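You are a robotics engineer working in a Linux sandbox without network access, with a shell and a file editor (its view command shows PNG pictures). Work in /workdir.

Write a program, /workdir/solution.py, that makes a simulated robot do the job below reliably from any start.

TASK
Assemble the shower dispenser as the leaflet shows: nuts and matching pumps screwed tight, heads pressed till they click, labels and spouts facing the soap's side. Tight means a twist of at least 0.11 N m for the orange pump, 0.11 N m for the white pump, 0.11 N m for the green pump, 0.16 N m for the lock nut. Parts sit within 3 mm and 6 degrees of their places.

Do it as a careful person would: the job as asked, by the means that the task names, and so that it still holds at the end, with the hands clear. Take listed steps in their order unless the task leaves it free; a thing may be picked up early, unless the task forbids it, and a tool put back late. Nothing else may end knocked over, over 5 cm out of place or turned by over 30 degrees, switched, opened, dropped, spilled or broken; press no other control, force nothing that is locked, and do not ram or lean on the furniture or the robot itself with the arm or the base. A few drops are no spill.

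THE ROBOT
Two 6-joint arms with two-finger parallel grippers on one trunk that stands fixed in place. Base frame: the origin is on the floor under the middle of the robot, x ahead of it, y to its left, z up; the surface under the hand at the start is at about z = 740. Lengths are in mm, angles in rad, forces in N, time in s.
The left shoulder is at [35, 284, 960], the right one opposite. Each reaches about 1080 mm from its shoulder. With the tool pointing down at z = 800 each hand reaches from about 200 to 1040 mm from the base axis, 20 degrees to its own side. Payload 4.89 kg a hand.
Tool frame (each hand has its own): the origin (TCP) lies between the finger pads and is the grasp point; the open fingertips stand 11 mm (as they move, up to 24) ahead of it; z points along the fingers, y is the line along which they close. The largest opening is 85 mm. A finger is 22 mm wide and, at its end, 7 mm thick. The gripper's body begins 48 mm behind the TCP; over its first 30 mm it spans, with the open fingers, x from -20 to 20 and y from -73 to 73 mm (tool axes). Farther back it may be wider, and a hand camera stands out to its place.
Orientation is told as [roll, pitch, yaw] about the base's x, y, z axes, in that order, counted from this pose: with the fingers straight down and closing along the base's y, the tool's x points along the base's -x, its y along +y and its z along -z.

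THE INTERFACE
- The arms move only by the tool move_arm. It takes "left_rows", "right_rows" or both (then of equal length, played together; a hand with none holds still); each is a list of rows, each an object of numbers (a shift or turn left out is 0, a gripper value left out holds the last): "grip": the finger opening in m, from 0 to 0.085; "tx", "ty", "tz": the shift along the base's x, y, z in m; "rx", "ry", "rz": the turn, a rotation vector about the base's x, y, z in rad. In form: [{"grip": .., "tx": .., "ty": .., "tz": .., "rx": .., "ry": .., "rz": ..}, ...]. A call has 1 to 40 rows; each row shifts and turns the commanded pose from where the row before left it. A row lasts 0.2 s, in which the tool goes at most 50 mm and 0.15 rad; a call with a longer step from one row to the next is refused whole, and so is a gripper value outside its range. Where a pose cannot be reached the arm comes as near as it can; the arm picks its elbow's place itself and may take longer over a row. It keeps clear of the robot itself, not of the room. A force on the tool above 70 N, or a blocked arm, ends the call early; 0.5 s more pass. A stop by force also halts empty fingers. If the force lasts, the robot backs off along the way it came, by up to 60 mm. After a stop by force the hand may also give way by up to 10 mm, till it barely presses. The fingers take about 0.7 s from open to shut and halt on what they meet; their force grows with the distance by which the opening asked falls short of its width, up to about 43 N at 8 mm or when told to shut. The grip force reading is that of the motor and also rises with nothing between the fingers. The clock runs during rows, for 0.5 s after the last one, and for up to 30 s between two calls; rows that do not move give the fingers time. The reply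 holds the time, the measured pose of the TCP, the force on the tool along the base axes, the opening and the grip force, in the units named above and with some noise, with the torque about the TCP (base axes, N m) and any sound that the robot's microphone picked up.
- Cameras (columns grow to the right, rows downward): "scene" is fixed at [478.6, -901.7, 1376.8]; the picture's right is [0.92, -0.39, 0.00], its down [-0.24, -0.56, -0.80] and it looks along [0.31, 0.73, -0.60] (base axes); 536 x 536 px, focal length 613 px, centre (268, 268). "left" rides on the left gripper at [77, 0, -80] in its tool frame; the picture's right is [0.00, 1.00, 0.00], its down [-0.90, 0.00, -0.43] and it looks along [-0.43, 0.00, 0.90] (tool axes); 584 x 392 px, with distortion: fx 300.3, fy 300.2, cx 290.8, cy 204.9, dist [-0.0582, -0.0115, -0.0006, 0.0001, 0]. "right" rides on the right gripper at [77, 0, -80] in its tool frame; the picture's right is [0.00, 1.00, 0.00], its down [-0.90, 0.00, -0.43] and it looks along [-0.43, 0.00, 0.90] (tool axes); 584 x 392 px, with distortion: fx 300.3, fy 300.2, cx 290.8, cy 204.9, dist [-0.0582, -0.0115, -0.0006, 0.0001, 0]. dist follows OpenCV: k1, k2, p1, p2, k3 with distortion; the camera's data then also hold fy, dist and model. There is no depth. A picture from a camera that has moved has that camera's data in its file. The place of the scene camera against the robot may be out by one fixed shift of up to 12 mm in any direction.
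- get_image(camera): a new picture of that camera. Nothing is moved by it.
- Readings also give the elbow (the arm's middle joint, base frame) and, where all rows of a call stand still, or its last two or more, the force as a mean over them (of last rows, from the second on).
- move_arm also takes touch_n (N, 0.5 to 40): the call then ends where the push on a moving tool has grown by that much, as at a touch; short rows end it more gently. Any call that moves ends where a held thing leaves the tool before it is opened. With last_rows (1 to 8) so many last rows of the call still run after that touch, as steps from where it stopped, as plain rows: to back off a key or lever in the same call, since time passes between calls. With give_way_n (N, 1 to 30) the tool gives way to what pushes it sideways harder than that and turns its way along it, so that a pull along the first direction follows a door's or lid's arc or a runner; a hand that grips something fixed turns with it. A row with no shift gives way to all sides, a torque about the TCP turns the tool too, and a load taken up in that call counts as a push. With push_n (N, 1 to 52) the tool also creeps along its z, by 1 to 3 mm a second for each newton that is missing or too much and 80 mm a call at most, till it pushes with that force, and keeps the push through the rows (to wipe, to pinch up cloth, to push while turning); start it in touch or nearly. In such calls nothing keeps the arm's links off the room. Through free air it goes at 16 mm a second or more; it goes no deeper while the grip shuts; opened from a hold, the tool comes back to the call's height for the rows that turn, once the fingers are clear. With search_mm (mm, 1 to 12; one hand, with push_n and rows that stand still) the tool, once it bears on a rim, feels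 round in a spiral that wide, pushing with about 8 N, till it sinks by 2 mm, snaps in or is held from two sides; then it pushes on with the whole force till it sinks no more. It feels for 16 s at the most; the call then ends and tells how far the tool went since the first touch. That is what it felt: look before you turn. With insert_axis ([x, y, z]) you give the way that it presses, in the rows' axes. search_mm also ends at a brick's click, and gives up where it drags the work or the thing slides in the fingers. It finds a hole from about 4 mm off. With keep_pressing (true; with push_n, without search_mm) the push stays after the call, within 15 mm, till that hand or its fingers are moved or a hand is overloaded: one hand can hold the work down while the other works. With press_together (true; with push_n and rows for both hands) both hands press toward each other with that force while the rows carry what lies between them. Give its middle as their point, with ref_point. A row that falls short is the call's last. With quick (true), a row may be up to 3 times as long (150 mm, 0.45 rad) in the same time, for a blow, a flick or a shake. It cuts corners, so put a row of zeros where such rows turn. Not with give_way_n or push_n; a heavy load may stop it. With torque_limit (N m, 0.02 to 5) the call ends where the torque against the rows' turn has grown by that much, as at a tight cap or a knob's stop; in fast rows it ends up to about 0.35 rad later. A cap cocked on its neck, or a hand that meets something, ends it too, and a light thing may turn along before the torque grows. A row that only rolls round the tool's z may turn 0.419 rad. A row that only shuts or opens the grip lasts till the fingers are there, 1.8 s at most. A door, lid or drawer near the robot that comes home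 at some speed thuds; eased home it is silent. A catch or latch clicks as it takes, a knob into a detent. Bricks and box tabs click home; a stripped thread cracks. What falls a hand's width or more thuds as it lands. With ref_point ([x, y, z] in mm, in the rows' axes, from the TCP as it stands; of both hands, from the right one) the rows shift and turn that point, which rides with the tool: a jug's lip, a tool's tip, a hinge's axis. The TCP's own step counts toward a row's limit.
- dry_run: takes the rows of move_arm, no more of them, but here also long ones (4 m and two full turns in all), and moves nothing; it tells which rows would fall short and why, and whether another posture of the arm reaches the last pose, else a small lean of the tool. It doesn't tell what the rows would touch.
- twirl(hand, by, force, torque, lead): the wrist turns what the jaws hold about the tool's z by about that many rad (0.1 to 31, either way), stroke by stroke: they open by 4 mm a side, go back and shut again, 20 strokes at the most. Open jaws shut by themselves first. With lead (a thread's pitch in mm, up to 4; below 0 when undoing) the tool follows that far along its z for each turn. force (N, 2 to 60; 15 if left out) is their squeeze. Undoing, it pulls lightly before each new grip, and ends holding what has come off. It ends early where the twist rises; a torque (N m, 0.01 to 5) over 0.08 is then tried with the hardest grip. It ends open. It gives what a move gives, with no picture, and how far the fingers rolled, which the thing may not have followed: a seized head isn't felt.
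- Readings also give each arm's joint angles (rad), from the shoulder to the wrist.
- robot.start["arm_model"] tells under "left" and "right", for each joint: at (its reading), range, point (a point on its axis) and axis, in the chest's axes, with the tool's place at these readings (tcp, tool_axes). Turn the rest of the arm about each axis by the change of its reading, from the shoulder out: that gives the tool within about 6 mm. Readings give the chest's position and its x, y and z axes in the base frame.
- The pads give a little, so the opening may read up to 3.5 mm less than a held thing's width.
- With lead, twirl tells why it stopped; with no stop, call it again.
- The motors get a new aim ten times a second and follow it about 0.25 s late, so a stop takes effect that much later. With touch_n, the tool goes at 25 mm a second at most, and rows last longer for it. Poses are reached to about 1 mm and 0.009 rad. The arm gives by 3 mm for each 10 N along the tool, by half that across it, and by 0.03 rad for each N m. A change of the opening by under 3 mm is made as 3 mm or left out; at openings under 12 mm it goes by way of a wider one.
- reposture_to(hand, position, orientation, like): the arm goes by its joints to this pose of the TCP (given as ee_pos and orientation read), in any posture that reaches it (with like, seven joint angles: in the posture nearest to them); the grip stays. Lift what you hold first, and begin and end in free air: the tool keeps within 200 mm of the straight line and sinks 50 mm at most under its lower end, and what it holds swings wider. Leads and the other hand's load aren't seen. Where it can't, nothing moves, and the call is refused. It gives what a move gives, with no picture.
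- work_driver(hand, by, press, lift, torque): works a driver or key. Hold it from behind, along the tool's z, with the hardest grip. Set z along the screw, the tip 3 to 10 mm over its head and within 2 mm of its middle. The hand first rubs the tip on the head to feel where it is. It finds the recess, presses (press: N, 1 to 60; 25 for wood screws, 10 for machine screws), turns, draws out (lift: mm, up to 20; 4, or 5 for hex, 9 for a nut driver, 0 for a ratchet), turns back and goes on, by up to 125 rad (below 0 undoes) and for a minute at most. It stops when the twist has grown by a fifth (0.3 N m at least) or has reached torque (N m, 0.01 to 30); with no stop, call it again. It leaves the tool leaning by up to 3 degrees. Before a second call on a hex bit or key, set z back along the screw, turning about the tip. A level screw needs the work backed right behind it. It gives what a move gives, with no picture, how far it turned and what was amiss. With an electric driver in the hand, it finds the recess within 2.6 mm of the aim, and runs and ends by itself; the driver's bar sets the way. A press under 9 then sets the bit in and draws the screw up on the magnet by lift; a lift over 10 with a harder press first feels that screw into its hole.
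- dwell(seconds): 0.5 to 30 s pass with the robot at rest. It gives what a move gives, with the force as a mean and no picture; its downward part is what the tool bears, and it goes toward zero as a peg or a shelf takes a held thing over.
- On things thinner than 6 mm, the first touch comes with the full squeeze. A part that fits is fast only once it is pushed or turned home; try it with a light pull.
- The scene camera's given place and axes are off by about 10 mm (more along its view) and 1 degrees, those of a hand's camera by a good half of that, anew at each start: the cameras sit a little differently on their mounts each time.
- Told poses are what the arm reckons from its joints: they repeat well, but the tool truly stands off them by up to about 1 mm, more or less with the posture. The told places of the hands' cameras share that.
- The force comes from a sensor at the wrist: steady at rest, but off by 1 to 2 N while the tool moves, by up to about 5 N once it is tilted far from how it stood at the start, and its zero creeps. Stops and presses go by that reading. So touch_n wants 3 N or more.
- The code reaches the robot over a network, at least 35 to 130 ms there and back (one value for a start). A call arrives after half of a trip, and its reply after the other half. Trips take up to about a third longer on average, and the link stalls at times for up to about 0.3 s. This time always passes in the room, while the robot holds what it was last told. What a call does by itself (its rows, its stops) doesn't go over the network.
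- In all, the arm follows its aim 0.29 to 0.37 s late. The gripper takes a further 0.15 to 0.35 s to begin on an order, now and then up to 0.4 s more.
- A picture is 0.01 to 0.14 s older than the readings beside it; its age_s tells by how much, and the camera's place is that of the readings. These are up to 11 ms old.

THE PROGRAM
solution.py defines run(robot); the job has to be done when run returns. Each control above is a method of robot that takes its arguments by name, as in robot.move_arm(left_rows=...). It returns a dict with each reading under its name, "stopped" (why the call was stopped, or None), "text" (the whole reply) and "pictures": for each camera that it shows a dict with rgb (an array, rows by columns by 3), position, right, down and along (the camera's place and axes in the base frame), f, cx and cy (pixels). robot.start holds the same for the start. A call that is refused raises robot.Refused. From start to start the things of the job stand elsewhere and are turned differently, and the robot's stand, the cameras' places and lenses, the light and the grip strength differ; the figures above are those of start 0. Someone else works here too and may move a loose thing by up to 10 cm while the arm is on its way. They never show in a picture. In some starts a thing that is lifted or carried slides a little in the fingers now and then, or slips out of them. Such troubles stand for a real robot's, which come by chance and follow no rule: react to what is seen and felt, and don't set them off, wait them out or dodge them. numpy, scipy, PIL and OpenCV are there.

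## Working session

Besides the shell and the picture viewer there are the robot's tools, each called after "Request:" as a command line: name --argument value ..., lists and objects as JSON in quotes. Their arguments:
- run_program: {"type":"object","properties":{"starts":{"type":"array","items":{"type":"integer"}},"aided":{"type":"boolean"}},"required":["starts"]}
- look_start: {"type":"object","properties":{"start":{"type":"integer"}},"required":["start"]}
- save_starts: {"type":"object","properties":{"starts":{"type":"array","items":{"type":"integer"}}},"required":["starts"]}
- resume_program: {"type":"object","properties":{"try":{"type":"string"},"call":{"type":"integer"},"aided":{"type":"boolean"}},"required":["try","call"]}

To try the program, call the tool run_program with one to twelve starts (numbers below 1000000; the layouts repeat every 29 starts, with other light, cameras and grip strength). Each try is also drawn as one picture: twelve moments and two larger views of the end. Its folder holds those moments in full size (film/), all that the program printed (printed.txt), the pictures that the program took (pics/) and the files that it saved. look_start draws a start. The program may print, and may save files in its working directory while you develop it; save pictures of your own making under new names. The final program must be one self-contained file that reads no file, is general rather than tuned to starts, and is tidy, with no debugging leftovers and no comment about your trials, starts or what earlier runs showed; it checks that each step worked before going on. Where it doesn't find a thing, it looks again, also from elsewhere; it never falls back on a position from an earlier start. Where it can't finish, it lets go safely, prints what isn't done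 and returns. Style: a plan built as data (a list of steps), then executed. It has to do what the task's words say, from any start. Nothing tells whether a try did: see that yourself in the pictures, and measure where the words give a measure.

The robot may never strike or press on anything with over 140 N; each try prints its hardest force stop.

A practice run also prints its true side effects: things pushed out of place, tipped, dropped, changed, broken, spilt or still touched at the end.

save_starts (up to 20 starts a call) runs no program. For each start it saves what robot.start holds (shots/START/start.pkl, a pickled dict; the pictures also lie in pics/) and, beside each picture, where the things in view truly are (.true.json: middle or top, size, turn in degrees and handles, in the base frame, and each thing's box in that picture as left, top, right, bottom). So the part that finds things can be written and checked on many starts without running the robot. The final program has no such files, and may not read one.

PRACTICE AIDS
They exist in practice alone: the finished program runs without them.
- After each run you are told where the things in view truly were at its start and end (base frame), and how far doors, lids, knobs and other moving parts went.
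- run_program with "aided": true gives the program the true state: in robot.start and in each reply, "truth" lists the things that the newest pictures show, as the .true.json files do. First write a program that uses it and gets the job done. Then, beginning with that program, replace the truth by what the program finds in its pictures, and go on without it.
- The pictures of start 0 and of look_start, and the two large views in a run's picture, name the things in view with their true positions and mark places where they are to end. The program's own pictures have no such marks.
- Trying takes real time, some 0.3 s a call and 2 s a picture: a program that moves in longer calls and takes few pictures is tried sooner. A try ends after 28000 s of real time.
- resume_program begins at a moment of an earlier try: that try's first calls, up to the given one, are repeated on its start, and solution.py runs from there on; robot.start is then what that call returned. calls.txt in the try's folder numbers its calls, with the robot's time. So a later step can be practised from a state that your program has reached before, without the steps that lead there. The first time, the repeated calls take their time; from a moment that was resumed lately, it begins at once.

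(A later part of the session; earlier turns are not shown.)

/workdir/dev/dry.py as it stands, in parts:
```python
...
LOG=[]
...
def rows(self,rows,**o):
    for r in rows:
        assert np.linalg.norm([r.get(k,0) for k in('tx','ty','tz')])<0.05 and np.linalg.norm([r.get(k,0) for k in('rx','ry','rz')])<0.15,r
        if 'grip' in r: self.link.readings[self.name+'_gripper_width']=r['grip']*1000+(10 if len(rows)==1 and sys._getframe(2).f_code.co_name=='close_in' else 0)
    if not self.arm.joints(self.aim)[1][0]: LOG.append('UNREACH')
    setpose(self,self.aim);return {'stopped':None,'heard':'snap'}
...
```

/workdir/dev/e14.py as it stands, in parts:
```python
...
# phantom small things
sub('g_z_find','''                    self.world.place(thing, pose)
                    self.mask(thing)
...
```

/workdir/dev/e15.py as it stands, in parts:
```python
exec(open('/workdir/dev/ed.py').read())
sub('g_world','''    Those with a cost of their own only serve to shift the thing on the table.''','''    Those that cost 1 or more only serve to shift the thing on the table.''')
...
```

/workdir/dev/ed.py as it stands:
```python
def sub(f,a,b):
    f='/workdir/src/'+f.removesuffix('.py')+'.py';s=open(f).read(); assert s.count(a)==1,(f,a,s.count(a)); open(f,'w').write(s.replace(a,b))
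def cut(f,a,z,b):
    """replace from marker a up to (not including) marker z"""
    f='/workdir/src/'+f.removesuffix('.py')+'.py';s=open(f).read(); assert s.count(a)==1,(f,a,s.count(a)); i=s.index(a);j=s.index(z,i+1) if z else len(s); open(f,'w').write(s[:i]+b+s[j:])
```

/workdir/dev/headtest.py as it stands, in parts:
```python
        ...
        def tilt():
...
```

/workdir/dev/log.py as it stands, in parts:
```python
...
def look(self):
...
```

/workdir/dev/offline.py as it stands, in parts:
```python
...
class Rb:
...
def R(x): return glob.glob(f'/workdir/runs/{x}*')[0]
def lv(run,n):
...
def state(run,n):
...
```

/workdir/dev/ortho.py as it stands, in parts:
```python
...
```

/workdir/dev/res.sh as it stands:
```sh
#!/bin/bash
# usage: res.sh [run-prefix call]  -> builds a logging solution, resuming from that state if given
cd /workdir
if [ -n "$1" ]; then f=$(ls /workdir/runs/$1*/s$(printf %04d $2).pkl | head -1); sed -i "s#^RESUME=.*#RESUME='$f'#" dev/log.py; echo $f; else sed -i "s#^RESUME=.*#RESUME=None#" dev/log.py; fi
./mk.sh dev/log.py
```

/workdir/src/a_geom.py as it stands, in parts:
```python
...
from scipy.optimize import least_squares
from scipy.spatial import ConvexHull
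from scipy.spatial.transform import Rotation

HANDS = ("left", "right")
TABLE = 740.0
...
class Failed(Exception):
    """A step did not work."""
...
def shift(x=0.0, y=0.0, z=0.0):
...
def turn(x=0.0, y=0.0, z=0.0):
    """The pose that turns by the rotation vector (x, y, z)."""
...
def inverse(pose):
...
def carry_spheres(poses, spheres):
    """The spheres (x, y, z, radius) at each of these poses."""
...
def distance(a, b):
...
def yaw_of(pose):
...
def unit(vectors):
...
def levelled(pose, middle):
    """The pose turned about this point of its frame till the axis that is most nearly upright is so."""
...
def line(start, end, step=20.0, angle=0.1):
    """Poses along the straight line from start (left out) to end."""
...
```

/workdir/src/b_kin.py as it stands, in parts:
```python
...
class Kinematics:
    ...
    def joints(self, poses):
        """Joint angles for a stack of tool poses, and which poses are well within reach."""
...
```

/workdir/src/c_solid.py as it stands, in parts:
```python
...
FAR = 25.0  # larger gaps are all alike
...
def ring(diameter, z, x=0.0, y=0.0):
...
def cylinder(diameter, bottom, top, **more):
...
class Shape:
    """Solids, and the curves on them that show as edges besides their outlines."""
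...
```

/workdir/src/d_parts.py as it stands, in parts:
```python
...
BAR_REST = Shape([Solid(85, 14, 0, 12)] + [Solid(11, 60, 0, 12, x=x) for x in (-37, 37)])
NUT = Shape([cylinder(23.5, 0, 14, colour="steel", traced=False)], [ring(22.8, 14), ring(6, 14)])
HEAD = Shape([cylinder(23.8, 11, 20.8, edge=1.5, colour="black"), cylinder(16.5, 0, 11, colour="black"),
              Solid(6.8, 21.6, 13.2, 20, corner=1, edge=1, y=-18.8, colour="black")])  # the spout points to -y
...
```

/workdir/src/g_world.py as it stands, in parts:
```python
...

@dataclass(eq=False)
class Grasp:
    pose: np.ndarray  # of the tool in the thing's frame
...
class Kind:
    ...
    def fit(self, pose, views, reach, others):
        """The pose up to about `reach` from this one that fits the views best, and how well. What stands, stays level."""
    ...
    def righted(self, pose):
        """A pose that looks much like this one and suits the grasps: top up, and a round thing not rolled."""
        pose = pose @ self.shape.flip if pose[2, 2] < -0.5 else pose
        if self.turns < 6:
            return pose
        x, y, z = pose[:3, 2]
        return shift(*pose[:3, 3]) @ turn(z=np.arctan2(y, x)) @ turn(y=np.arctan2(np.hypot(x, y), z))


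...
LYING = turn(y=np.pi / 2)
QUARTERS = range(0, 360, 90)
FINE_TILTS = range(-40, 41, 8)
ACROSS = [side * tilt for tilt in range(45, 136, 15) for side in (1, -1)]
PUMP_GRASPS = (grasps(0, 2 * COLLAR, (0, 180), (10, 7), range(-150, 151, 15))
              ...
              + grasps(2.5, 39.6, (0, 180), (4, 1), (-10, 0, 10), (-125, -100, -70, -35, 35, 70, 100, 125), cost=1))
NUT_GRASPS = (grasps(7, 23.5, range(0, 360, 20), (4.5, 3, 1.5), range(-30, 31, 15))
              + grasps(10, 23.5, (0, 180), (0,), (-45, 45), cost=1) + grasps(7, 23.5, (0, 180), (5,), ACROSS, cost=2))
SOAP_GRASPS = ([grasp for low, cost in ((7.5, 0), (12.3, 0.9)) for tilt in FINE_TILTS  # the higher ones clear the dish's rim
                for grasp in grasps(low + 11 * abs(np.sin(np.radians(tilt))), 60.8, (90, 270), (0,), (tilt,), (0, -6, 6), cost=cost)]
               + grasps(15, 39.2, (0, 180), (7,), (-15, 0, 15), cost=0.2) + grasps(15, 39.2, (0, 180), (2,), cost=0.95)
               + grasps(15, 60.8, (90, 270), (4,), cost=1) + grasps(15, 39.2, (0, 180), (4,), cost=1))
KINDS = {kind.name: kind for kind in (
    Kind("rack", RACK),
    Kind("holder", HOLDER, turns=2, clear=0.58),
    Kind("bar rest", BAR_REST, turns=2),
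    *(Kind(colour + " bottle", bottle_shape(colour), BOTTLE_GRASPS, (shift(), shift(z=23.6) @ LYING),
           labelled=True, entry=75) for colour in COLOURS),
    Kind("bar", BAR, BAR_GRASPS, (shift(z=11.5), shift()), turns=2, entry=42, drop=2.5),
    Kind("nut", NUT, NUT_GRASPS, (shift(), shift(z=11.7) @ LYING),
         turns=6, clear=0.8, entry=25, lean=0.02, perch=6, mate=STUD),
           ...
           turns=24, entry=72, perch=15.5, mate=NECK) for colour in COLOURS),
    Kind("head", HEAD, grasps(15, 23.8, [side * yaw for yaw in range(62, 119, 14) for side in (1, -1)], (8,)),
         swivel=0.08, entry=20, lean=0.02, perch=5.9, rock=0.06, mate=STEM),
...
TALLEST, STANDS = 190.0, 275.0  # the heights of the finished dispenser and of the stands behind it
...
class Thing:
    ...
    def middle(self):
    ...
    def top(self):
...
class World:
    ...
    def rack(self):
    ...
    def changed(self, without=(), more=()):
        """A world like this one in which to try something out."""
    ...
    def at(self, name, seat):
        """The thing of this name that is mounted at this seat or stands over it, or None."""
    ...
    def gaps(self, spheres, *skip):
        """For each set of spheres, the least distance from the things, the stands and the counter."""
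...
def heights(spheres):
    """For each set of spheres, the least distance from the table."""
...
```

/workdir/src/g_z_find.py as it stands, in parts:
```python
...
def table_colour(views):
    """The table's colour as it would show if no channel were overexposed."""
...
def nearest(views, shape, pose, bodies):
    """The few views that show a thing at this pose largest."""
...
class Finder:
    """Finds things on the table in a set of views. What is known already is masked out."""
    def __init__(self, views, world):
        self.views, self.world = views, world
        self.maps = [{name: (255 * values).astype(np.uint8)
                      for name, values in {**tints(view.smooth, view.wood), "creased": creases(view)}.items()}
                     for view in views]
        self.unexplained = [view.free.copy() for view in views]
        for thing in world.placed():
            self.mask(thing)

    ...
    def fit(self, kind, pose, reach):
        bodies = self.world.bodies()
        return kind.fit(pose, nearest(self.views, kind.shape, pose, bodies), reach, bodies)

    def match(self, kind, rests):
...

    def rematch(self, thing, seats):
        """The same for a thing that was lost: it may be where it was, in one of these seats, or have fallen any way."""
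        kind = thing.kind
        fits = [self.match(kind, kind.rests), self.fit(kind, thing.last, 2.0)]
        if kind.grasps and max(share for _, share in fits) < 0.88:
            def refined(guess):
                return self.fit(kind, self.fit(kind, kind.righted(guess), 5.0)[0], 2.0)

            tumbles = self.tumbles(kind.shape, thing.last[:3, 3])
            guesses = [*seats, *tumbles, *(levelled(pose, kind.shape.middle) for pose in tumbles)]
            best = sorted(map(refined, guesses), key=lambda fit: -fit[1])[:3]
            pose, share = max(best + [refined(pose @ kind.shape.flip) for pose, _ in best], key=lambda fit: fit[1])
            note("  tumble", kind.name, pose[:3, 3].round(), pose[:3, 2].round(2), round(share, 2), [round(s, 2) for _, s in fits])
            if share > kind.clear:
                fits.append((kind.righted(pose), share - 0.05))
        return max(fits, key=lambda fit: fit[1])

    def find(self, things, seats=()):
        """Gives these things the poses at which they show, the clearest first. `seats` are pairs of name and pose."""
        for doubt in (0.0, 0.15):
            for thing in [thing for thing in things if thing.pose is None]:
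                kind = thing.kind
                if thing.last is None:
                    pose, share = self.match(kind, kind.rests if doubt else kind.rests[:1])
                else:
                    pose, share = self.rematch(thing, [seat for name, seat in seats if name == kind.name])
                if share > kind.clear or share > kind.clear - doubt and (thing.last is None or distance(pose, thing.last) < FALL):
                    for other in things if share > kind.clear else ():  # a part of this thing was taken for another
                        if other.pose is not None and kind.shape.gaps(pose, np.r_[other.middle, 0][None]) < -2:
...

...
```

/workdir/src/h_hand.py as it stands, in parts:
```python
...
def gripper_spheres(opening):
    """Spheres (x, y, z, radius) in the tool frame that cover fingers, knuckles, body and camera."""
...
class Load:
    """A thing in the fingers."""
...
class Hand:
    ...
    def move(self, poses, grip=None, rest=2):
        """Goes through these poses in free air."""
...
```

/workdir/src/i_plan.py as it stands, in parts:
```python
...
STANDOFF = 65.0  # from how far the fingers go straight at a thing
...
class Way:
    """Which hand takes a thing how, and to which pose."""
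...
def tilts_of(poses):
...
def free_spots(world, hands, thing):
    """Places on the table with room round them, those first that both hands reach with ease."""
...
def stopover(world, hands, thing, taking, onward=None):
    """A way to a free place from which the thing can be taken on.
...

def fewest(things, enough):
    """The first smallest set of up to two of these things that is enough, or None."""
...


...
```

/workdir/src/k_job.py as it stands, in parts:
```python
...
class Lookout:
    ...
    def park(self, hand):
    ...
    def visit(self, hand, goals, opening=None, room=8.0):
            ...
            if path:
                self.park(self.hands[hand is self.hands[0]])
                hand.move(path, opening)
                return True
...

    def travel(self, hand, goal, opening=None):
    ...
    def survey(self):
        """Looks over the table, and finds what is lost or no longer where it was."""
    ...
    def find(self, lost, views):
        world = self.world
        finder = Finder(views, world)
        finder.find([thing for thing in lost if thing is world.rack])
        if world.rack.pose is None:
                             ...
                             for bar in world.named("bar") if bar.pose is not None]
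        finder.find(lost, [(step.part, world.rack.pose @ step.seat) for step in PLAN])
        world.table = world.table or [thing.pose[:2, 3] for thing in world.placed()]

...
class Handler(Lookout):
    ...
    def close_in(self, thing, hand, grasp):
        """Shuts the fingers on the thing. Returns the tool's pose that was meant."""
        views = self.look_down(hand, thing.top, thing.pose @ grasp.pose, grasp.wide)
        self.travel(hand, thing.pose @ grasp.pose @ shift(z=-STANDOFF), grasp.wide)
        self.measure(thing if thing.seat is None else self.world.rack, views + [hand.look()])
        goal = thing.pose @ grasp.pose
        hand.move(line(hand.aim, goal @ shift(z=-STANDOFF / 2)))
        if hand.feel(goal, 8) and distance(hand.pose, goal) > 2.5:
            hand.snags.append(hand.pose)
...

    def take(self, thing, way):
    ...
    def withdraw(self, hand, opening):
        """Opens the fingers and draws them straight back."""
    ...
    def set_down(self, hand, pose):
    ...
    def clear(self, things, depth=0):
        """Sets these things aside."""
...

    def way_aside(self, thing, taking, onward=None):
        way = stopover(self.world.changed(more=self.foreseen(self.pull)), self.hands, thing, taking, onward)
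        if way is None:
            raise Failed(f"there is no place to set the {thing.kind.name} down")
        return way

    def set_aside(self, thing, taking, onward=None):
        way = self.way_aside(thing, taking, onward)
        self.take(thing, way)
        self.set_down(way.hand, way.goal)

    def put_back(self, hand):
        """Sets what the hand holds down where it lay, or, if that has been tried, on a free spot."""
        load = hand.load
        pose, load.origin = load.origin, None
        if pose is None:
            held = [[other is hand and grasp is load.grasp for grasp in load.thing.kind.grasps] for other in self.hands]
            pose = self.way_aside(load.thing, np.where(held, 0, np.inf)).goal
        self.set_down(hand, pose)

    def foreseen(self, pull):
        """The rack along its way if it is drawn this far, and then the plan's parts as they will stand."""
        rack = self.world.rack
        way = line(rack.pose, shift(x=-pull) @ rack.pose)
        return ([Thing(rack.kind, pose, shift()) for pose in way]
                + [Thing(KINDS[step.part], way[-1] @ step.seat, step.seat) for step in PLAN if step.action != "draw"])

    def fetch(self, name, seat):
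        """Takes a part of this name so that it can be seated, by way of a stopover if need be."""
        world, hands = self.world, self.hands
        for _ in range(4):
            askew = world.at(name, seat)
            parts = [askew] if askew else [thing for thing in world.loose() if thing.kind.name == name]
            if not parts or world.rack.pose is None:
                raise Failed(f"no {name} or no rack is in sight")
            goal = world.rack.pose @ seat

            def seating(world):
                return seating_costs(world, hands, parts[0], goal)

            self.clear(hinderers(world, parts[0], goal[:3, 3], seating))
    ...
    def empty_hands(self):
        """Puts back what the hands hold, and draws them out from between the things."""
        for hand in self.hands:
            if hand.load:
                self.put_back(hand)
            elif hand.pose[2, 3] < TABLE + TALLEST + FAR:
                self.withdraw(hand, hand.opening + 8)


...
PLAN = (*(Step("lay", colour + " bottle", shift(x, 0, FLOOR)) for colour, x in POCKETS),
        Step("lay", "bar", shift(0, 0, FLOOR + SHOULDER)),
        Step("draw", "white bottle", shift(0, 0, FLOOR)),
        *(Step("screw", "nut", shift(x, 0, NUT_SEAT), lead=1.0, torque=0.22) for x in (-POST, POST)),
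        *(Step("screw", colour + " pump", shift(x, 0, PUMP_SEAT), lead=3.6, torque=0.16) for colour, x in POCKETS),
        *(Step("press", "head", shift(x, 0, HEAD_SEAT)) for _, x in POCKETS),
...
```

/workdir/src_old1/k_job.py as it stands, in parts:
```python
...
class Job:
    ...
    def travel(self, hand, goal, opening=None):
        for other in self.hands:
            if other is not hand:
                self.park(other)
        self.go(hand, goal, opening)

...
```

```bash
cd /workdir; export OMP_NUM_THREADS=1 OPENBLAS_NUM_THREADS=1; sed -n 1,20p src/a_geom.py; cat > dev/e16.py <<'E'
exec(open('/workdir/dev/ed.py').read())
sub('d_parts','''NUT = Shape([cylinder(23.5, 0, 14, colour="steel", traced=False)], [ring(22.8, 14), ring(6, 14)])''',
'''NUT = Shape([cylinder(23.5, 4, 14, colour="steel", traced=False), cylinder(14, 0, 4, traced=False)],
            [ring(22.8, 14), ring(6, 14), ring(22.4, 4), ring(6, 0)])''')
sub('g_world','''@dataclass(eq=False)
class Kind:''','''def low_grasps(low, width, yaws, depth, tilts, **more):
    """Grasps in which the fingertips' lowest corners stand at this height, whatever the tilt."""
    return [grasp for tilt, angle in zip(tilts, np.radians(tilts))
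            for grasp in grasps(low + 11 * abs(np.sin(angle)) + depth * np.cos(angle), width, yaws, (depth,), (tilt,), **more)]


def overturned(shape):
    """The pose in which the shape lies on its top."""
    return shift(z=shape.high[2]) @ turn(y=np.pi)


@dataclass(eq=False)
class Kind:''')
sub('g_world','''        """A pose that looks much like this one and suits the grasps: top up, and a round thing not rolled."""
        pose = pose @ self.shape.flip if pose[2, 2] < -0.5 else pose
''','''        """A like pose that suits the grasps: top up unless the thing can lie on its top, and a round thing not rolled."""
        if pose[2, 2] < -0.5 < self.rests[-1][2, 2]:
            pose = pose @ self.shape.flip
''')
cut('g_world','NUT_GRASPS = (','KINDS = {','''NUT_GRASPS = (grasps(7, 23.5, range(0, 360, 20), (4.5, 3, 1.5), range(-30, 31, 15))
              + grasps(10, 23.5, (0, 180), (0,), (-45, 45), cost=1) + grasps(7, 23.5, (0, 180), (5,), ACROSS, cost=2)
              + low_grasps(2.5, 23.5, AROUND, 7, (-45, 45), cost=1)
              + low_grasps(2.5, 23.5, AROUND, 7, STEEP_TILTS, frame=overturned(NUT), cost=1))
HEAD_GRASPS = (grasps(15, 23.8, [side * yaw for yaw in range(62, 119, 14) for side in (1, -1)], (8,))
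               + low_grasps(12.5, 23.8, (90, 270), 4, (-30, 0, 30), cost=1)
               + low_grasps(11.8, 16.5, AROUND, 7, STEEP_TILTS, frame=overturned(HEAD), cost=1)
               + grasps(-2, 16.5, range(0, 360, 15), (5,), (-90, 90), cost=1))
SOAP_GRASPS = (low_grasps(7.5, 60.8, (90, 270), 0, FINE_TILTS, sides=(0, -6, 6))
               + low_grasps(12.3, 60.8, (90, 270), 0, FINE_TILTS, sides=(0, -6, 6), cost=0.9)  # above the dish's rim
               + grasps(15, 39.2, (0, 180), (7,), (-15, 0, 15), cost=0.2) + grasps(15, 39.2, (0, 180), (2,), cost=0.95)
               + grasps(15, 60.8, (90, 270), (4,), cost=1) + grasps(15, 39.2, (0, 180), (4,), cost=1))
''')
sub('g_world','''QUARTERS = range(0, 360, 90)
FINE_TILTS = range(-40, 41, 8)
''','''QUARTERS, AROUND = range(0, 360, 90), range(0, 360, 30)
FINE_TILTS, STEEP_TILTS = range(-40, 41, 8), range(-60, 61, 15)
''')
sub('g_world','NUT_GRASPS, (shift(), shift(z=11.7) @ LYING),','NUT_GRASPS, (shift(), shift(z=11.7) @ LYING, overturned(NUT)),')
sub('g_world','''Kind("head", HEAD, grasps(15, 23.8, [side * yaw for yaw in range(62, 119, 14) for side in (1, -1)], (8,)),''','''Kind("head", HEAD, HEAD_GRASPS, (shift(), overturned(HEAD)),''')
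sub('i_plan','''def fewest(''','''def room_between(first, second):
    """How far two grippers keep from each other while one takes over what the other holds."""
    def swept(grasp, opening):
        backs = [grasp.pose @ shift(z=-back) for back in (0, 12, 30)]
        return np.vstack([*carry_spheres(grasp.pose, gripper_spheres(grasp.width)), *carry_spheres(backs, gripper_spheres(opening))])

    one, other = swept(first, first.loose), swept(second, second.wide)
    return (cdist(one[:, :3], other[:, :3]) - one[:, 3:] - other[:, 3]).min()


def handover(world, hands, thing, taking):
    """A way to take the thing to a place in the air, and one for the other hand to take it there by its top; or None."""
    grasps = thing.kind.grasps
    places = np.array([shift(*spot, TABLE + up) @ turn(y=-pitch) for up in (180, 260, 340)
                       for spot in free_spots(world, hands, thing)[:4] for pitch in (0.3, 0.7, 1.1)]).reshape(-1, 4, 4)

    def roomy(hand, grasp, poses):
        tools = (poses @ grasp.pose)[:, None] @ [shift(z=-back * STANDOFF) for back in range(3)]
        spheres, fine = hand.spheres(tools, grasp.wide)
        return (fine & (np.minimum(world.gaps(spheres), heights(spheres)) > 20)).reshape(-1, 3).all(1)

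    for index in np.argsort(taking, None)[:np.isfinite(taking).sum()]:
        giver, taker = hands[::-1] if index // len(grasps) else hands
        first = grasps[index % len(grasps)]
        tops = [grasp for grasp in grasps if tilts_of(grasp.pose) < 0.8 and first.pose[:3, 2] @ grasp.pose[:3, 2] > -0.75]
        tops.sort(key=lambda grasp: -first.pose[:3, 2] @ grasp.pose[:3, 2])
        for second in itertools.islice((grasp for grasp in tops if room_between(first, grasp) > 4), 4):
            across, up = unit(giver.side * (second.pose - first.pose)[:3, 2]), -unit((first.pose + second.pose)[:3, 2])
            poses = places @ turn(*Rotation.from_matrix([np.cross(across, up), across, up]).as_rotvec())
            for pose in poses[roomy(giver, first, poses) & roomy(taker, second, poses)]:
                return Way(giver, first, pose), Way(taker, second, pose)
    return None


def fewest(''')
sub('a_geom','from scipy.spatial import ConvexHull\n','from scipy.spatial import ConvexHull\nfrom scipy.spatial.distance import cdist\n')
sub('k_job','''                self.park(self.hands[hand is self.hands[0]])
''','''                for other in self.hands:
                    if other is not hand and not other.load:
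                        self.park(other)
''')
sub('k_job','''        """Shuts the fingers on the thing. Returns the tool's pose that was meant."""
''','''        """Measures the thing from near and shuts the fingers on it. Returns the tool's pose that was meant."""
''')
sub('k_job','''        goal = thing.pose @ grasp.pose
        hand.move(line(hand.aim, goal @ shift(z=-STANDOFF / 2)))
''','''        return self.shut_on(thing, hand, grasp, thing.pose @ grasp.pose)

    def shut_on(self, thing, hand, grasp, goal):
        hand.move(line(hand.aim, goal @ shift(z=-STANDOFF / 2)))
''')
cut('k_job','''    def way_aside(''','''    def foreseen(''','''    def way_aside(self, thing, taking, onward=None):
        return stopover(self.world.changed(more=self.foreseen(self.pull)), self.hands, thing, taking, onward)

    def set_aside(self, thing, taking, onward=None):
        """Sets the thing on a free spot. What one hand can't stand up is turned over by both."""
        way = thing.pose[2, 2] > -0.5 and self.way_aside(thing, taking, onward)
        if way:
            self.take(thing, way)
            self.set_down(way.hand, way.goal)
        else:
            self.turn_over(thing, taking)

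    def turn_over(self, thing, taking):
        ways = handover(self.world, self.hands, thing, taking)
        if ways is None:
            raise Failed(f"there is no way to set the {thing.kind.name} down")
        giving, way = ways
        giver, taker = giving.hand, way.hand
        self.take(thing, giving)
        self.travel(giver, giving.goal @ giving.grasp.pose)
        giver.look()
        goal = giver.pose @ giver.load.hold @ way.grasp.pose
        self.travel(taker, goal @ shift(z=-2 * STANDOFF), way.grasp.wide)
        self.shut_on(thing, taker, way.grasp, goal)
        thing.last = goal
        self.withdraw(giver, giving.grasp.loose)
        self.withdraw(giver, giving.grasp.loose)
        taker.load = Load(thing, way.grasp, inverse(way.grasp.pose), taker.look())
        self.put_back(taker)

    def put_back(self, hand):
        """Sets what the hand holds down where it lay, or, if that has been tried, on a free spot."""
        load = hand.load
        pose, load.origin = load.origin, None
        if pose is None:
            held = [[other is hand and grasp is load.grasp for grasp in load.thing.kind.grasps] for other in self.hands]
            way = self.way_aside(load.thing, np.where(held, 0, np.inf))
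            if way is None:
                raise Failed(f"there is no place to set the {load.thing.kind.name} down")
            pose = way.goal
        self.set_down(hand, pose)

''')
sub('k_job','''        for hand in self.hands:
            if hand.load:
                self.put_back(hand)
            elif hand.pose[2, 3] < TABLE + TALLEST + FAR:
''','''        meeting = distance(*(hand.pose for hand in self.hands)) < 2 * STANDOFF
        for hand in sorted(self.hands, key=lambda hand: bool(hand.load)):
            if hand.load:
                self.put_back(hand)
            elif meeting or hand.pose[2, 3] < TABLE + TALLEST + FAR:
''')
# finder
sub('k_job','''        finder = Finder(views, world)
''','''        finder = Finder(views, world)
''')
sub('k_job','''        finder.find(lost, [(step.part, world.rack.pose @ step.seat) for step in PLAN])
''','''        finder.seats = [(step.part, world.rack.pose @ step.seat) for step in PLAN if not world.at(step.part, step.seat)]
        finder.find(lost)
''')
sub('g_z_find','''        self.views, self.world = views, world
''','''        self.views, self.world = views, world
        self.seats = []  # the name and pose of each part that is still to be seated
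''')
sub('g_z_find','''        bodies = self.world.bodies()
        return kind.fit(pose, nearest(self.views, kind.shape, pose, bodies), reach, bodies)
''','''        """The best pose near this one, and the share of edges that were found: none if it lies in something else."""
        bodies = self.world.bodies()
        pose, share = kind.fit(pose, nearest(self.views, kind.shape, pose, bodies), reach, bodies)
        points = carry_spheres(pose, kind.shape.spheres)[0]
        buried = sum(shape.gaps(other, points) < -1 for shape, other in bodies) > 0
        seated = any(name == kind.name and distance(pose, seat) < 20 for name, seat in self.seats)
        return pose, share * (seated or np.mean(buried) < 0.15 and heights(points) > -3.5)
''')
sub('g_z_find','''    def rematch(self, thing, seats):
        """The same for a thing that was lost: it may be where it was, in one of these seats, or have fallen any way."""''','''    def rematch(self, thing):
        """The same for a thing that was lost: it may be where it was, in a seat, or have fallen any way."""''')
sub('g_z_find','''            guesses = [*seats, *tumbles, *(levelled(pose, kind.shape.middle) for pose in tumbles)]
''','''            guesses = [*(seat for name, seat in self.seats if name == kind.name), *tumbles,
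                       *(levelled(pose, kind.shape.middle) for pose in tumbles)]
''')
sub('g_z_find','''    def find(self, things, seats=()):
        """Gives these things the poses at which they show, the clearest first. `seats` are pairs of name and pose."""''','''    def find(self, things):
        """Gives these things the poses at which they show, the clearest first."""''')
sub('g_z_find','self.rematch(thing, [seat for name, seat in seats if name == kind.name])','self.rematch(thing)')
E
python dev/e16.py && dev/res.sh; cat dev/x18.py
```

```text
"""Assembles the shower dispenser of the leaflet with two arms and their hand cameras.

Lengths are in mm, angles in rad, forces in N. A pose is a 4 x 4 matrix in the base frame.
"""
import itertools
from dataclasses import dataclass, replace
from functools import partial

import cv2
import numpy as np
from scipy import ndimage
from scipy.optimize import least_squares
from scipy.spatial import ConvexHull
from scipy.spatial.transform import Rotation

HANDS = ("left", "right")
TABLE = 740.0
OPEN = 85.0
UP = np.array([0.0, 0.0, 1.0])

exec(open('/workdir/dev/fall.py').read().replace("__name__=='__main__'","False"))
def note(*w):
    if os.environ.get('V') or w[0] in('found','  tumble'): print('   ',*w)
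for name in sys.argv[1:]:
    t0=time.time();J,V,t=case(name);c=np.array(CASES[name][1],float);W=J.world
    t.last=shift(*c[:2]+(50,-40),850);J.tour=lambda:list(V);J.look_at=lambda *a:[]
    J.survey()
    print(name[-3:],t.kind.name,f'{time.time()-t0:.0f}s',*(('err',(t.middle-c).round(),'axis',t.pose[:3,2]) if t.pose is not None else ['LOST']),flush=True)
    pickle.dump(dict(things=[(t.kind.name,t.pose,t.seat) for t in W.things],table=W.table,wall=W.wall,side=W.side,model=Rb(int(name[-3:])%29).start['arm_model']),open(R(name)+'/s9999.pkl','wb'))
```

```bash
cd /workdir; export OMP_NUM_THREADS=1 OPENBLAS_NUM_THREADS=1; cat > dev/x36.py <<'E'
exec(open('/workdir/dev/offline.py').read())
def note(*w):
    if os.environ.get('V') or w[0] in('found','  tumble'): print('   ',*w)
def after(name,n0,lose):
    """world at the last saved state before call n0, with the things near `lose` lost; and the following tour"""
    run=R(name);ns=sorted(int(f[-8:-4]) for f in glob.glob(run+'/v*.pkl'))
    V=[v for v in (lv(run,n) for n in [n for n in ns if n>n0][:30]) if v.opening>80][:24]
    sn=max(s for s in (int(f[-8:-4]) for f in glob.glob(run+'/s*.pkl')) if s<=n0)
    J=state(name,sn);W=J.world;known=list(V[0].d['things'])
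    for t in sorted(W.things,key=lambda t:min([distance(p,t.pose) for k,p in known if k==t.kind.name and t.pose is not None],default=999)):
        m=[i for i,(k,p) in enumerate(known) if k==t.kind.name]
        if m: t.pose=known.pop(min(m,key=lambda i:distance(known[i][1],t.pose)))[1]
        else: t.pose=t.seat=None;t.last=shift(*lose)
    for h in HANDS:
        own=[v for v in V if v.d['hand']==h];w=table_colour(own)
        for v in own: v.wood=w
    return J,V
CASES=[('036_start227',534,(673,-68,900)),('036_start227',644,(677,-70,880)),('036_start233',432,(884,-2,980)),('036_start234',176,(721,-154,880)),('036_start234',275,(683,30,750)),('036_start227',138,(735,-197,850)),('036_start228',423,(653,-151,850))]
if __name__=='__main__':
  for i in map(int,sys.argv[1:]):
    name,n0,lose=CASES[i];t0=time.time();J,V=after(name,n0,lose);W=J.world
    lost=[t for t in W.things if t.pose is None];J.tour=lambda:list(V);J.look_at=lambda *a:[]
    before={t:t.pose for t in W.things};J.survey()
    for t in W.things:
        if t.pose is None or before[t] is None or distance(t.pose,before[t])>4: print(name,n0,t.kind.name,f'{time.time()-t0:.0f}s',*(('mid',t.middle.round(1),'axis',t.pose[:3,2]) if t.pose is not None else ['LOST']),flush=True)
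    pickle.dump(dict(things=[(t.kind.name,t.pose,t.seat) for t in W.things],table=W.table,wall=W.wall,side=W.side,model=Rb(int(name[-3:])%29).start['arm_model']),open(R(name)+f'/s{9000+n0}.pkl','wb'))
E
(python dev/x36.py 0 1 5 > /tmp/a.txt 2>&1 & python dev/x36.py 2 3 4 6 > /tmp/b.txt 2>&1; wait; cat /tmp/a.txt /tmp/b.txt)
```

```text
      tumble head [762.  53. 770.] [ 0.02  0.11 -0.99] 0.73 [np.float64(0.84), np.float64(0.27)]
    found head (array([738.9, -39.4, 763.2]), -26)
036_start227 534 head 23s mid [743.3 -30.1 754.2] axis [ 0.06  0.14 -0.99]
    found head (array([739.2, -38.8, 762.9]), -25)
036_start227 644 head 7s mid [743.5 -29.8 753.6] axis [ 0.05  0.1  -0.99]
    found nut (array([ 734.7, -197.4,  740. ]), 2)
036_start227 138 nut 5s mid [ 734.7 -197.4  747. ] axis [0. 0. 1.]
    found head (array([927.7, 221.1, 762.2]), 154)
036_start233 432 head 7s mid [924.  213.  751.8] axis [ 0.01 -0.   -1.  ]
    found nut (array([ 614.7, -118.3,  753.9]), 180)
036_start234 176 nut 4s mid [ 615. -118.  747.] axis [ 0.04  0.04 -1.  ]
    found nut (array([684.6,  29.5, 753.5]), -180)
036_start234 275 nut 4s mid [684.9  29.2 746.5] axis [ 0.03 -0.04 -1.  ]
    found nut (array([953. ,  36.2, 740. ]), 0)
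036_start228 423 nut 4s mid [953.   36.2 747. ] axis [0. 0. 1.]
```

```bash
cd /workdir; export OMP_NUM_THREADS=1 OPENBLAS_NUM_THREADS=1; sed -i "s/^    lost=\[t for t in W.things if t.pose is None\];/    for t in W.things:\n        if t.pose is not None and t.pose[2,3]<737: W.lose(t);t.last=shift(*lose)\n    lost=[t for t in W.things if t.pose is None];/" dev/x36.py; python dev/x36.py 1; cat > dev/x37.py <<'E'
exec(open('/workdir/dev/dry.py').read().split("for r in sys.argv[1:]:")[0])
_ho=handover
def handover(*a):
    t0=time.time();w=_ho(*a)
    if w:
        A,B=w;LOG.append(f"[HO {time.time()-t0:.1f}s at {A.goal[:3,3].round()} {A.hand.name} tilts {np.degrees([tilts_of(a[2].pose@A.grasp.pose),tilts_of(B.grasp.pose)]).round()} room {room_between(A.grasp,B.grasp):.1f} j {A.hand.arm.joints(A.goal@A.grasp.pose)[0][0,3:]} {B.hand.arm.joints(B.goal@B.grasp.pose)[0][0,3:]}]")
    else: LOG.append(f'[NO HO {time.time()-t0:.1f}s]')
    return w
if __name__=='__main__':
  for name,n in (('036_start227',9534),('036_start227',9644),('036_start233',9432),('036_start234',9176),('036_start234',9275)):
    t0=time.time();job=state(name,n);LOG.clear()
    try:
        for step in PLAN:
            if step.action!='draw' and not job.world.at(step.part,step.seat): getattr(job,step.action)(step)
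    except Failed as f: LOG.append(f'FAILED {f}')
    print(name,n,f'{time.time()-t0:.0f}s',' '.join(LOG),flush=True)
E
python dev/x37.py
```

```text
      tumble head [758.   7. 743.] [0.21 0.37 0.9 ] 0.79 [np.float64(0.77), np.float64(0.21)]
    found head (array([739.2, -38.8, 762.9]), -25)
    found head (array([743.5, -93.8, 763. ]), -38)
036_start227 644 head 26s mid [743.5 -29.8 753.6] axis [ 0.05  0.1  -0.99]
036_start227 644 head 26s mid [751.2 -87.  754. ] axis [ 0.24 -0.03 -0.97]
036_start227 9534 0s head:l FAILED the fingers missed the head
036_start227 9644 1s [HO 0.3s at [652. -83. 920.] left tilts [28. 45.] room 4.2 j [ 0.68 -1.02 -0.9 ] [0.13 1.15 1.71]] head:l FAILED the fingers missed the head
036_start233 9432 1s [HO 0.4s at [669. -16. 920.] left tilts [31. 45.] room 4.2 j [ 0.49 -0.96 -1.05] [0.4  0.99 2.19]] head:l FAILED the fingers missed the head
036_start234 9176 1s nut:r FAILED the fingers missed the nut
036_start234 9275 3s [HO 2.2s at [683.  30. 920.] right tilts [29. 45.] room 4.2 j [0.52 0.95 1.09] [ 0.36 -1.   -2.14]] nut:r FAILED the fingers missed the nut
```

```bash
cd /workdir; export OMP_NUM_THREADS=1 OPENBLAS_NUM_THREADS=1; sed -i "s/co_name=='close_in'/co_name=='shut_on'/" dev/dry.py; python dev/x37.py; cat > dev/x38.py <<'E'
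exec(open('/workdir/dev/x36.py').read().replace("__name__=='__main__'","False"))
name,n0,lose=CASES[1];J,V=after(name,n0,lose);W=J.world
for t in W.things:
    if t.pose is not None and t.pose[2,3]<737: W.lose(t)
F=Finder(V,W);k=KINDS['head']
for yaw in range(-180,180,15):
    g=shift(745,-94.4,TABLE+1)@turn(z=np.radians(yaw))@overturned(HEAD)
    p,s=F.fit(k,F.fit(k,g,5.0)[0],2.0);print(yaw,round(np.degrees(yaw_of(p))),p[:3,3].round(1),p[:3,2],round(s,2))
E
python dev/x38.py
```

```text
036_start227 9534 6s head:l head:l head:r [HO 0.1s at [652. -83. 920.] left tilts [17. 45.] room 4.2 j [ 0.68 -1.02 -0.9 ] [0.13 1.15 1.71]] head:l UNREACH head:r dish:l soap:l
036_start227 9644 6s [HO 0.3s at [652. -83. 920.] left tilts [28. 45.] room 4.2 j [ 0.68 -1.02 -0.9 ] [0.13 1.15 1.71]] head:l UNREACH head:r [HO 0.1s at [652. -83. 920.] left tilts [16. 45.] room 4.2 j [ 0.68 -1.02 -0.9 ] [0.13 1.15 1.71]] head:l UNREACH head:r dish:l soap:l
036_start233 9432 7s [HO 0.4s at [669. -16. 920.] left tilts [31. 45.] room 4.2 j [ 0.49 -0.96 -1.05] [0.4  0.99 2.19]] head:l head:r dish:l soap:r soap:l
036_start234 9176 25s nut:r [HO 3.0s at [683.  30. 920.] right tilts [27. 45.] room 4.2 j [ 0.52  0.95 -2.05] [ 0.36 -1.   -2.14]] nut:r nut:r oP:r wP:r gP:r gP:r head:l head:l head:r head:l head:r dish:l soap:l soap:l
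036_start234 9275 23s [HO 2.4s at [683.  30. 920.] right tilts [29. 45.] room 4.2 j [0.52 0.95 1.09] [ 0.36 -1.   -2.14]] nut:r nut:r oP:r wP:r gP:r gP:r head:l head:l head:r head:l head:r dish:l soap:l soap:l
-180 -21 [743.1 -94.  763.6] [ 0.27 -0.   -0.96] 0.75
-165 21 [743.2 -94.1 763.9] [ 0.25  0.   -0.97] 0.7
-150 34 [743.2 -94.3 764.2] [ 0.24  0.01 -0.97] 0.69
-135 42 [743.3 -94.7 764.5] [ 0.24  0.04 -0.97] 0.67
-120 58 [743.3 -94.6 764.5] [ 0.24  0.04 -0.97] 0.66
-105 77 [743.2 -94.2 764.2] [ 0.24  0.01 -0.97] 0.65
-90 86 [743.3 -94.7 764.7] [ 0.23  0.04 -0.97] 0.62
-75 102 [743.3 -94.4 764.3] [ 0.24  0.02 -0.97] 0.61
-60 120 [743.2 -94.2 764.2] [ 0.24  0.01 -0.97] 0.66
-45 129 [743.3 -94.5 764.6] [ 0.23  0.02 -0.97] 0.61
-30 145 [743.1 -94.1 763.8] [ 0.26 -0.   -0.96] 0.68
-15 171 [743.2 -94.2 763.9] [ 0.25  0.01 -0.97] 0.69
0 172 [743.2 -94.4 764.1] [ 0.24  0.02 -0.97] 0.69
15 -169 [743.2 -94.4 763.9] [ 0.26  0.02 -0.97] 0.7
30 -152 [743.3 -94.6 764.2] [ 0.25  0.03 -0.97] 0.66
45 -136 [743.3 -94.5 764.2] [ 0.25  0.03 -0.97] 0.69
60 -106 [743.3 -94.8 764.3] [ 0.24  0.05 -0.97] 0.82
75 -106 [743.3 -94.7 764.3] [ 0.23  0.04 -0.97] 0.82
90 -106 [743.3 -94.3 763.9] [ 0.24  0.02 -0.97] 0.83
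105 -78 [743.3 -94.  763.7] [ 0.25 -0.   -0.97] 0.66
120 -54 [743.3 -94.  763.7] [ 0.25 -0.   -0.97] 0.73
135 -52 [743.3 -93.9 763.6] [ 0.25 -0.01 -0.97] 0.7
150 -22 [743.2 -93.8 763.4] [ 0.26 -0.01 -0.97] 0.73
165 -21 [743.2 -94.1 763.9] [ 0.26  0.01 -0.97] 0.75
```

```bash
cd /workdir; ls; ls src dev | head -120; wc -l src/*.py solution.py; cat mk.sh; cat dev/res.sh
```

```text
__pycache__
dev
mk.sh
pics
runs
shots
solution.py
src
src_old1
src_old2
src_old3
start0
tab.py
dev:
aided.py
all.sh
ba0.py
ba1.py
base0.py
both.sh
cal005.pkl
cal007.pkl
cam.py
common.py
crop.py
drop.py
dry.py
dry2.py
e1.py
e10.py
e11.py
e12.py
e13.py
e14.py
e15.py
e16.py
e2.py
e3.py
e4.py
e5.py
e6.py
e7.py
e8.py
e9.py
ed.py
fall.py
fing.py
fing2.py
g2.py
gather.py
headtest.py
inhand.py
last_good.py
lg.sh
lib.py
log.py
meas.py
mkdrop.sh
mont.py
mosaic.py
offline.py
ortho.py
ov_bar.pkl
ov_bottle.pkl
ov_dish.pkl
ov_head.pkl
ov_holder.pkl
ov_nut.pkl
ov_pump.pkl
ov_rack.pkl
ov_soap.pkl
res.sh
show.py
soaptest.py
t1.py
t1.txt
t2.py
t3.py
tcal.py
tfind.py
tkin.py
tplan.py
truth.py
tsph.py
tune.py
tunelib.py
x1.py
x10.py
x11.py
x12.py
x13.py
x14.py
x15.py
x16.py
x17.py
x18.py
x19.py
x2.py
x20.py
x21.py
x22.py
x23.py
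x24.py
x25.py
x26.py
x27.py
x28.py
x3.py
x30.py
x31.py
x32.py
x33.py
x34.py
x35.py
x36.py
x37.py
x38.py
x4.py
x5.py
x6.py
x7.py
x8.py
x9.py

src:
a_geom.py
b_kin.py
c_solid.py
d_parts.py
e_view.py
f_calib.py
g_world.py
g_z_find.py
   100 src/a_geom.py
   100 src/b_kin.py
   107 src/c_solid.py
    63 src/d_parts.py
   219 src/e_view.py
    79 src/f_calib.py
   210 src/g_world.py
   252 src/g_z_find.py
   177 src/h_hand.py
   241 src/i_plan.py
   528 src/k_job.py
  2133 solution.py
  4209 total
#!/bin/bash
cd /workdir; cat src/*.py "$@" > solution.py; python -m py_compile solution.py
#!/bin/bash
# usage: res.sh [run-prefix call]  -> builds a logging solution, resuming from that state if given
cd /workdir
if [ -n "$1" ]; then f=$(ls /workdir/runs/$1*/s$(printf %04d $2).pkl | head -1); sed -i "s#^RESUME=.*#RESUME='$f'#" dev/log.py; echo $f; else sed -i "s#^RESUME=.*#RESUME=None#" dev/log.py; fi
./mk.sh dev/log.py
```

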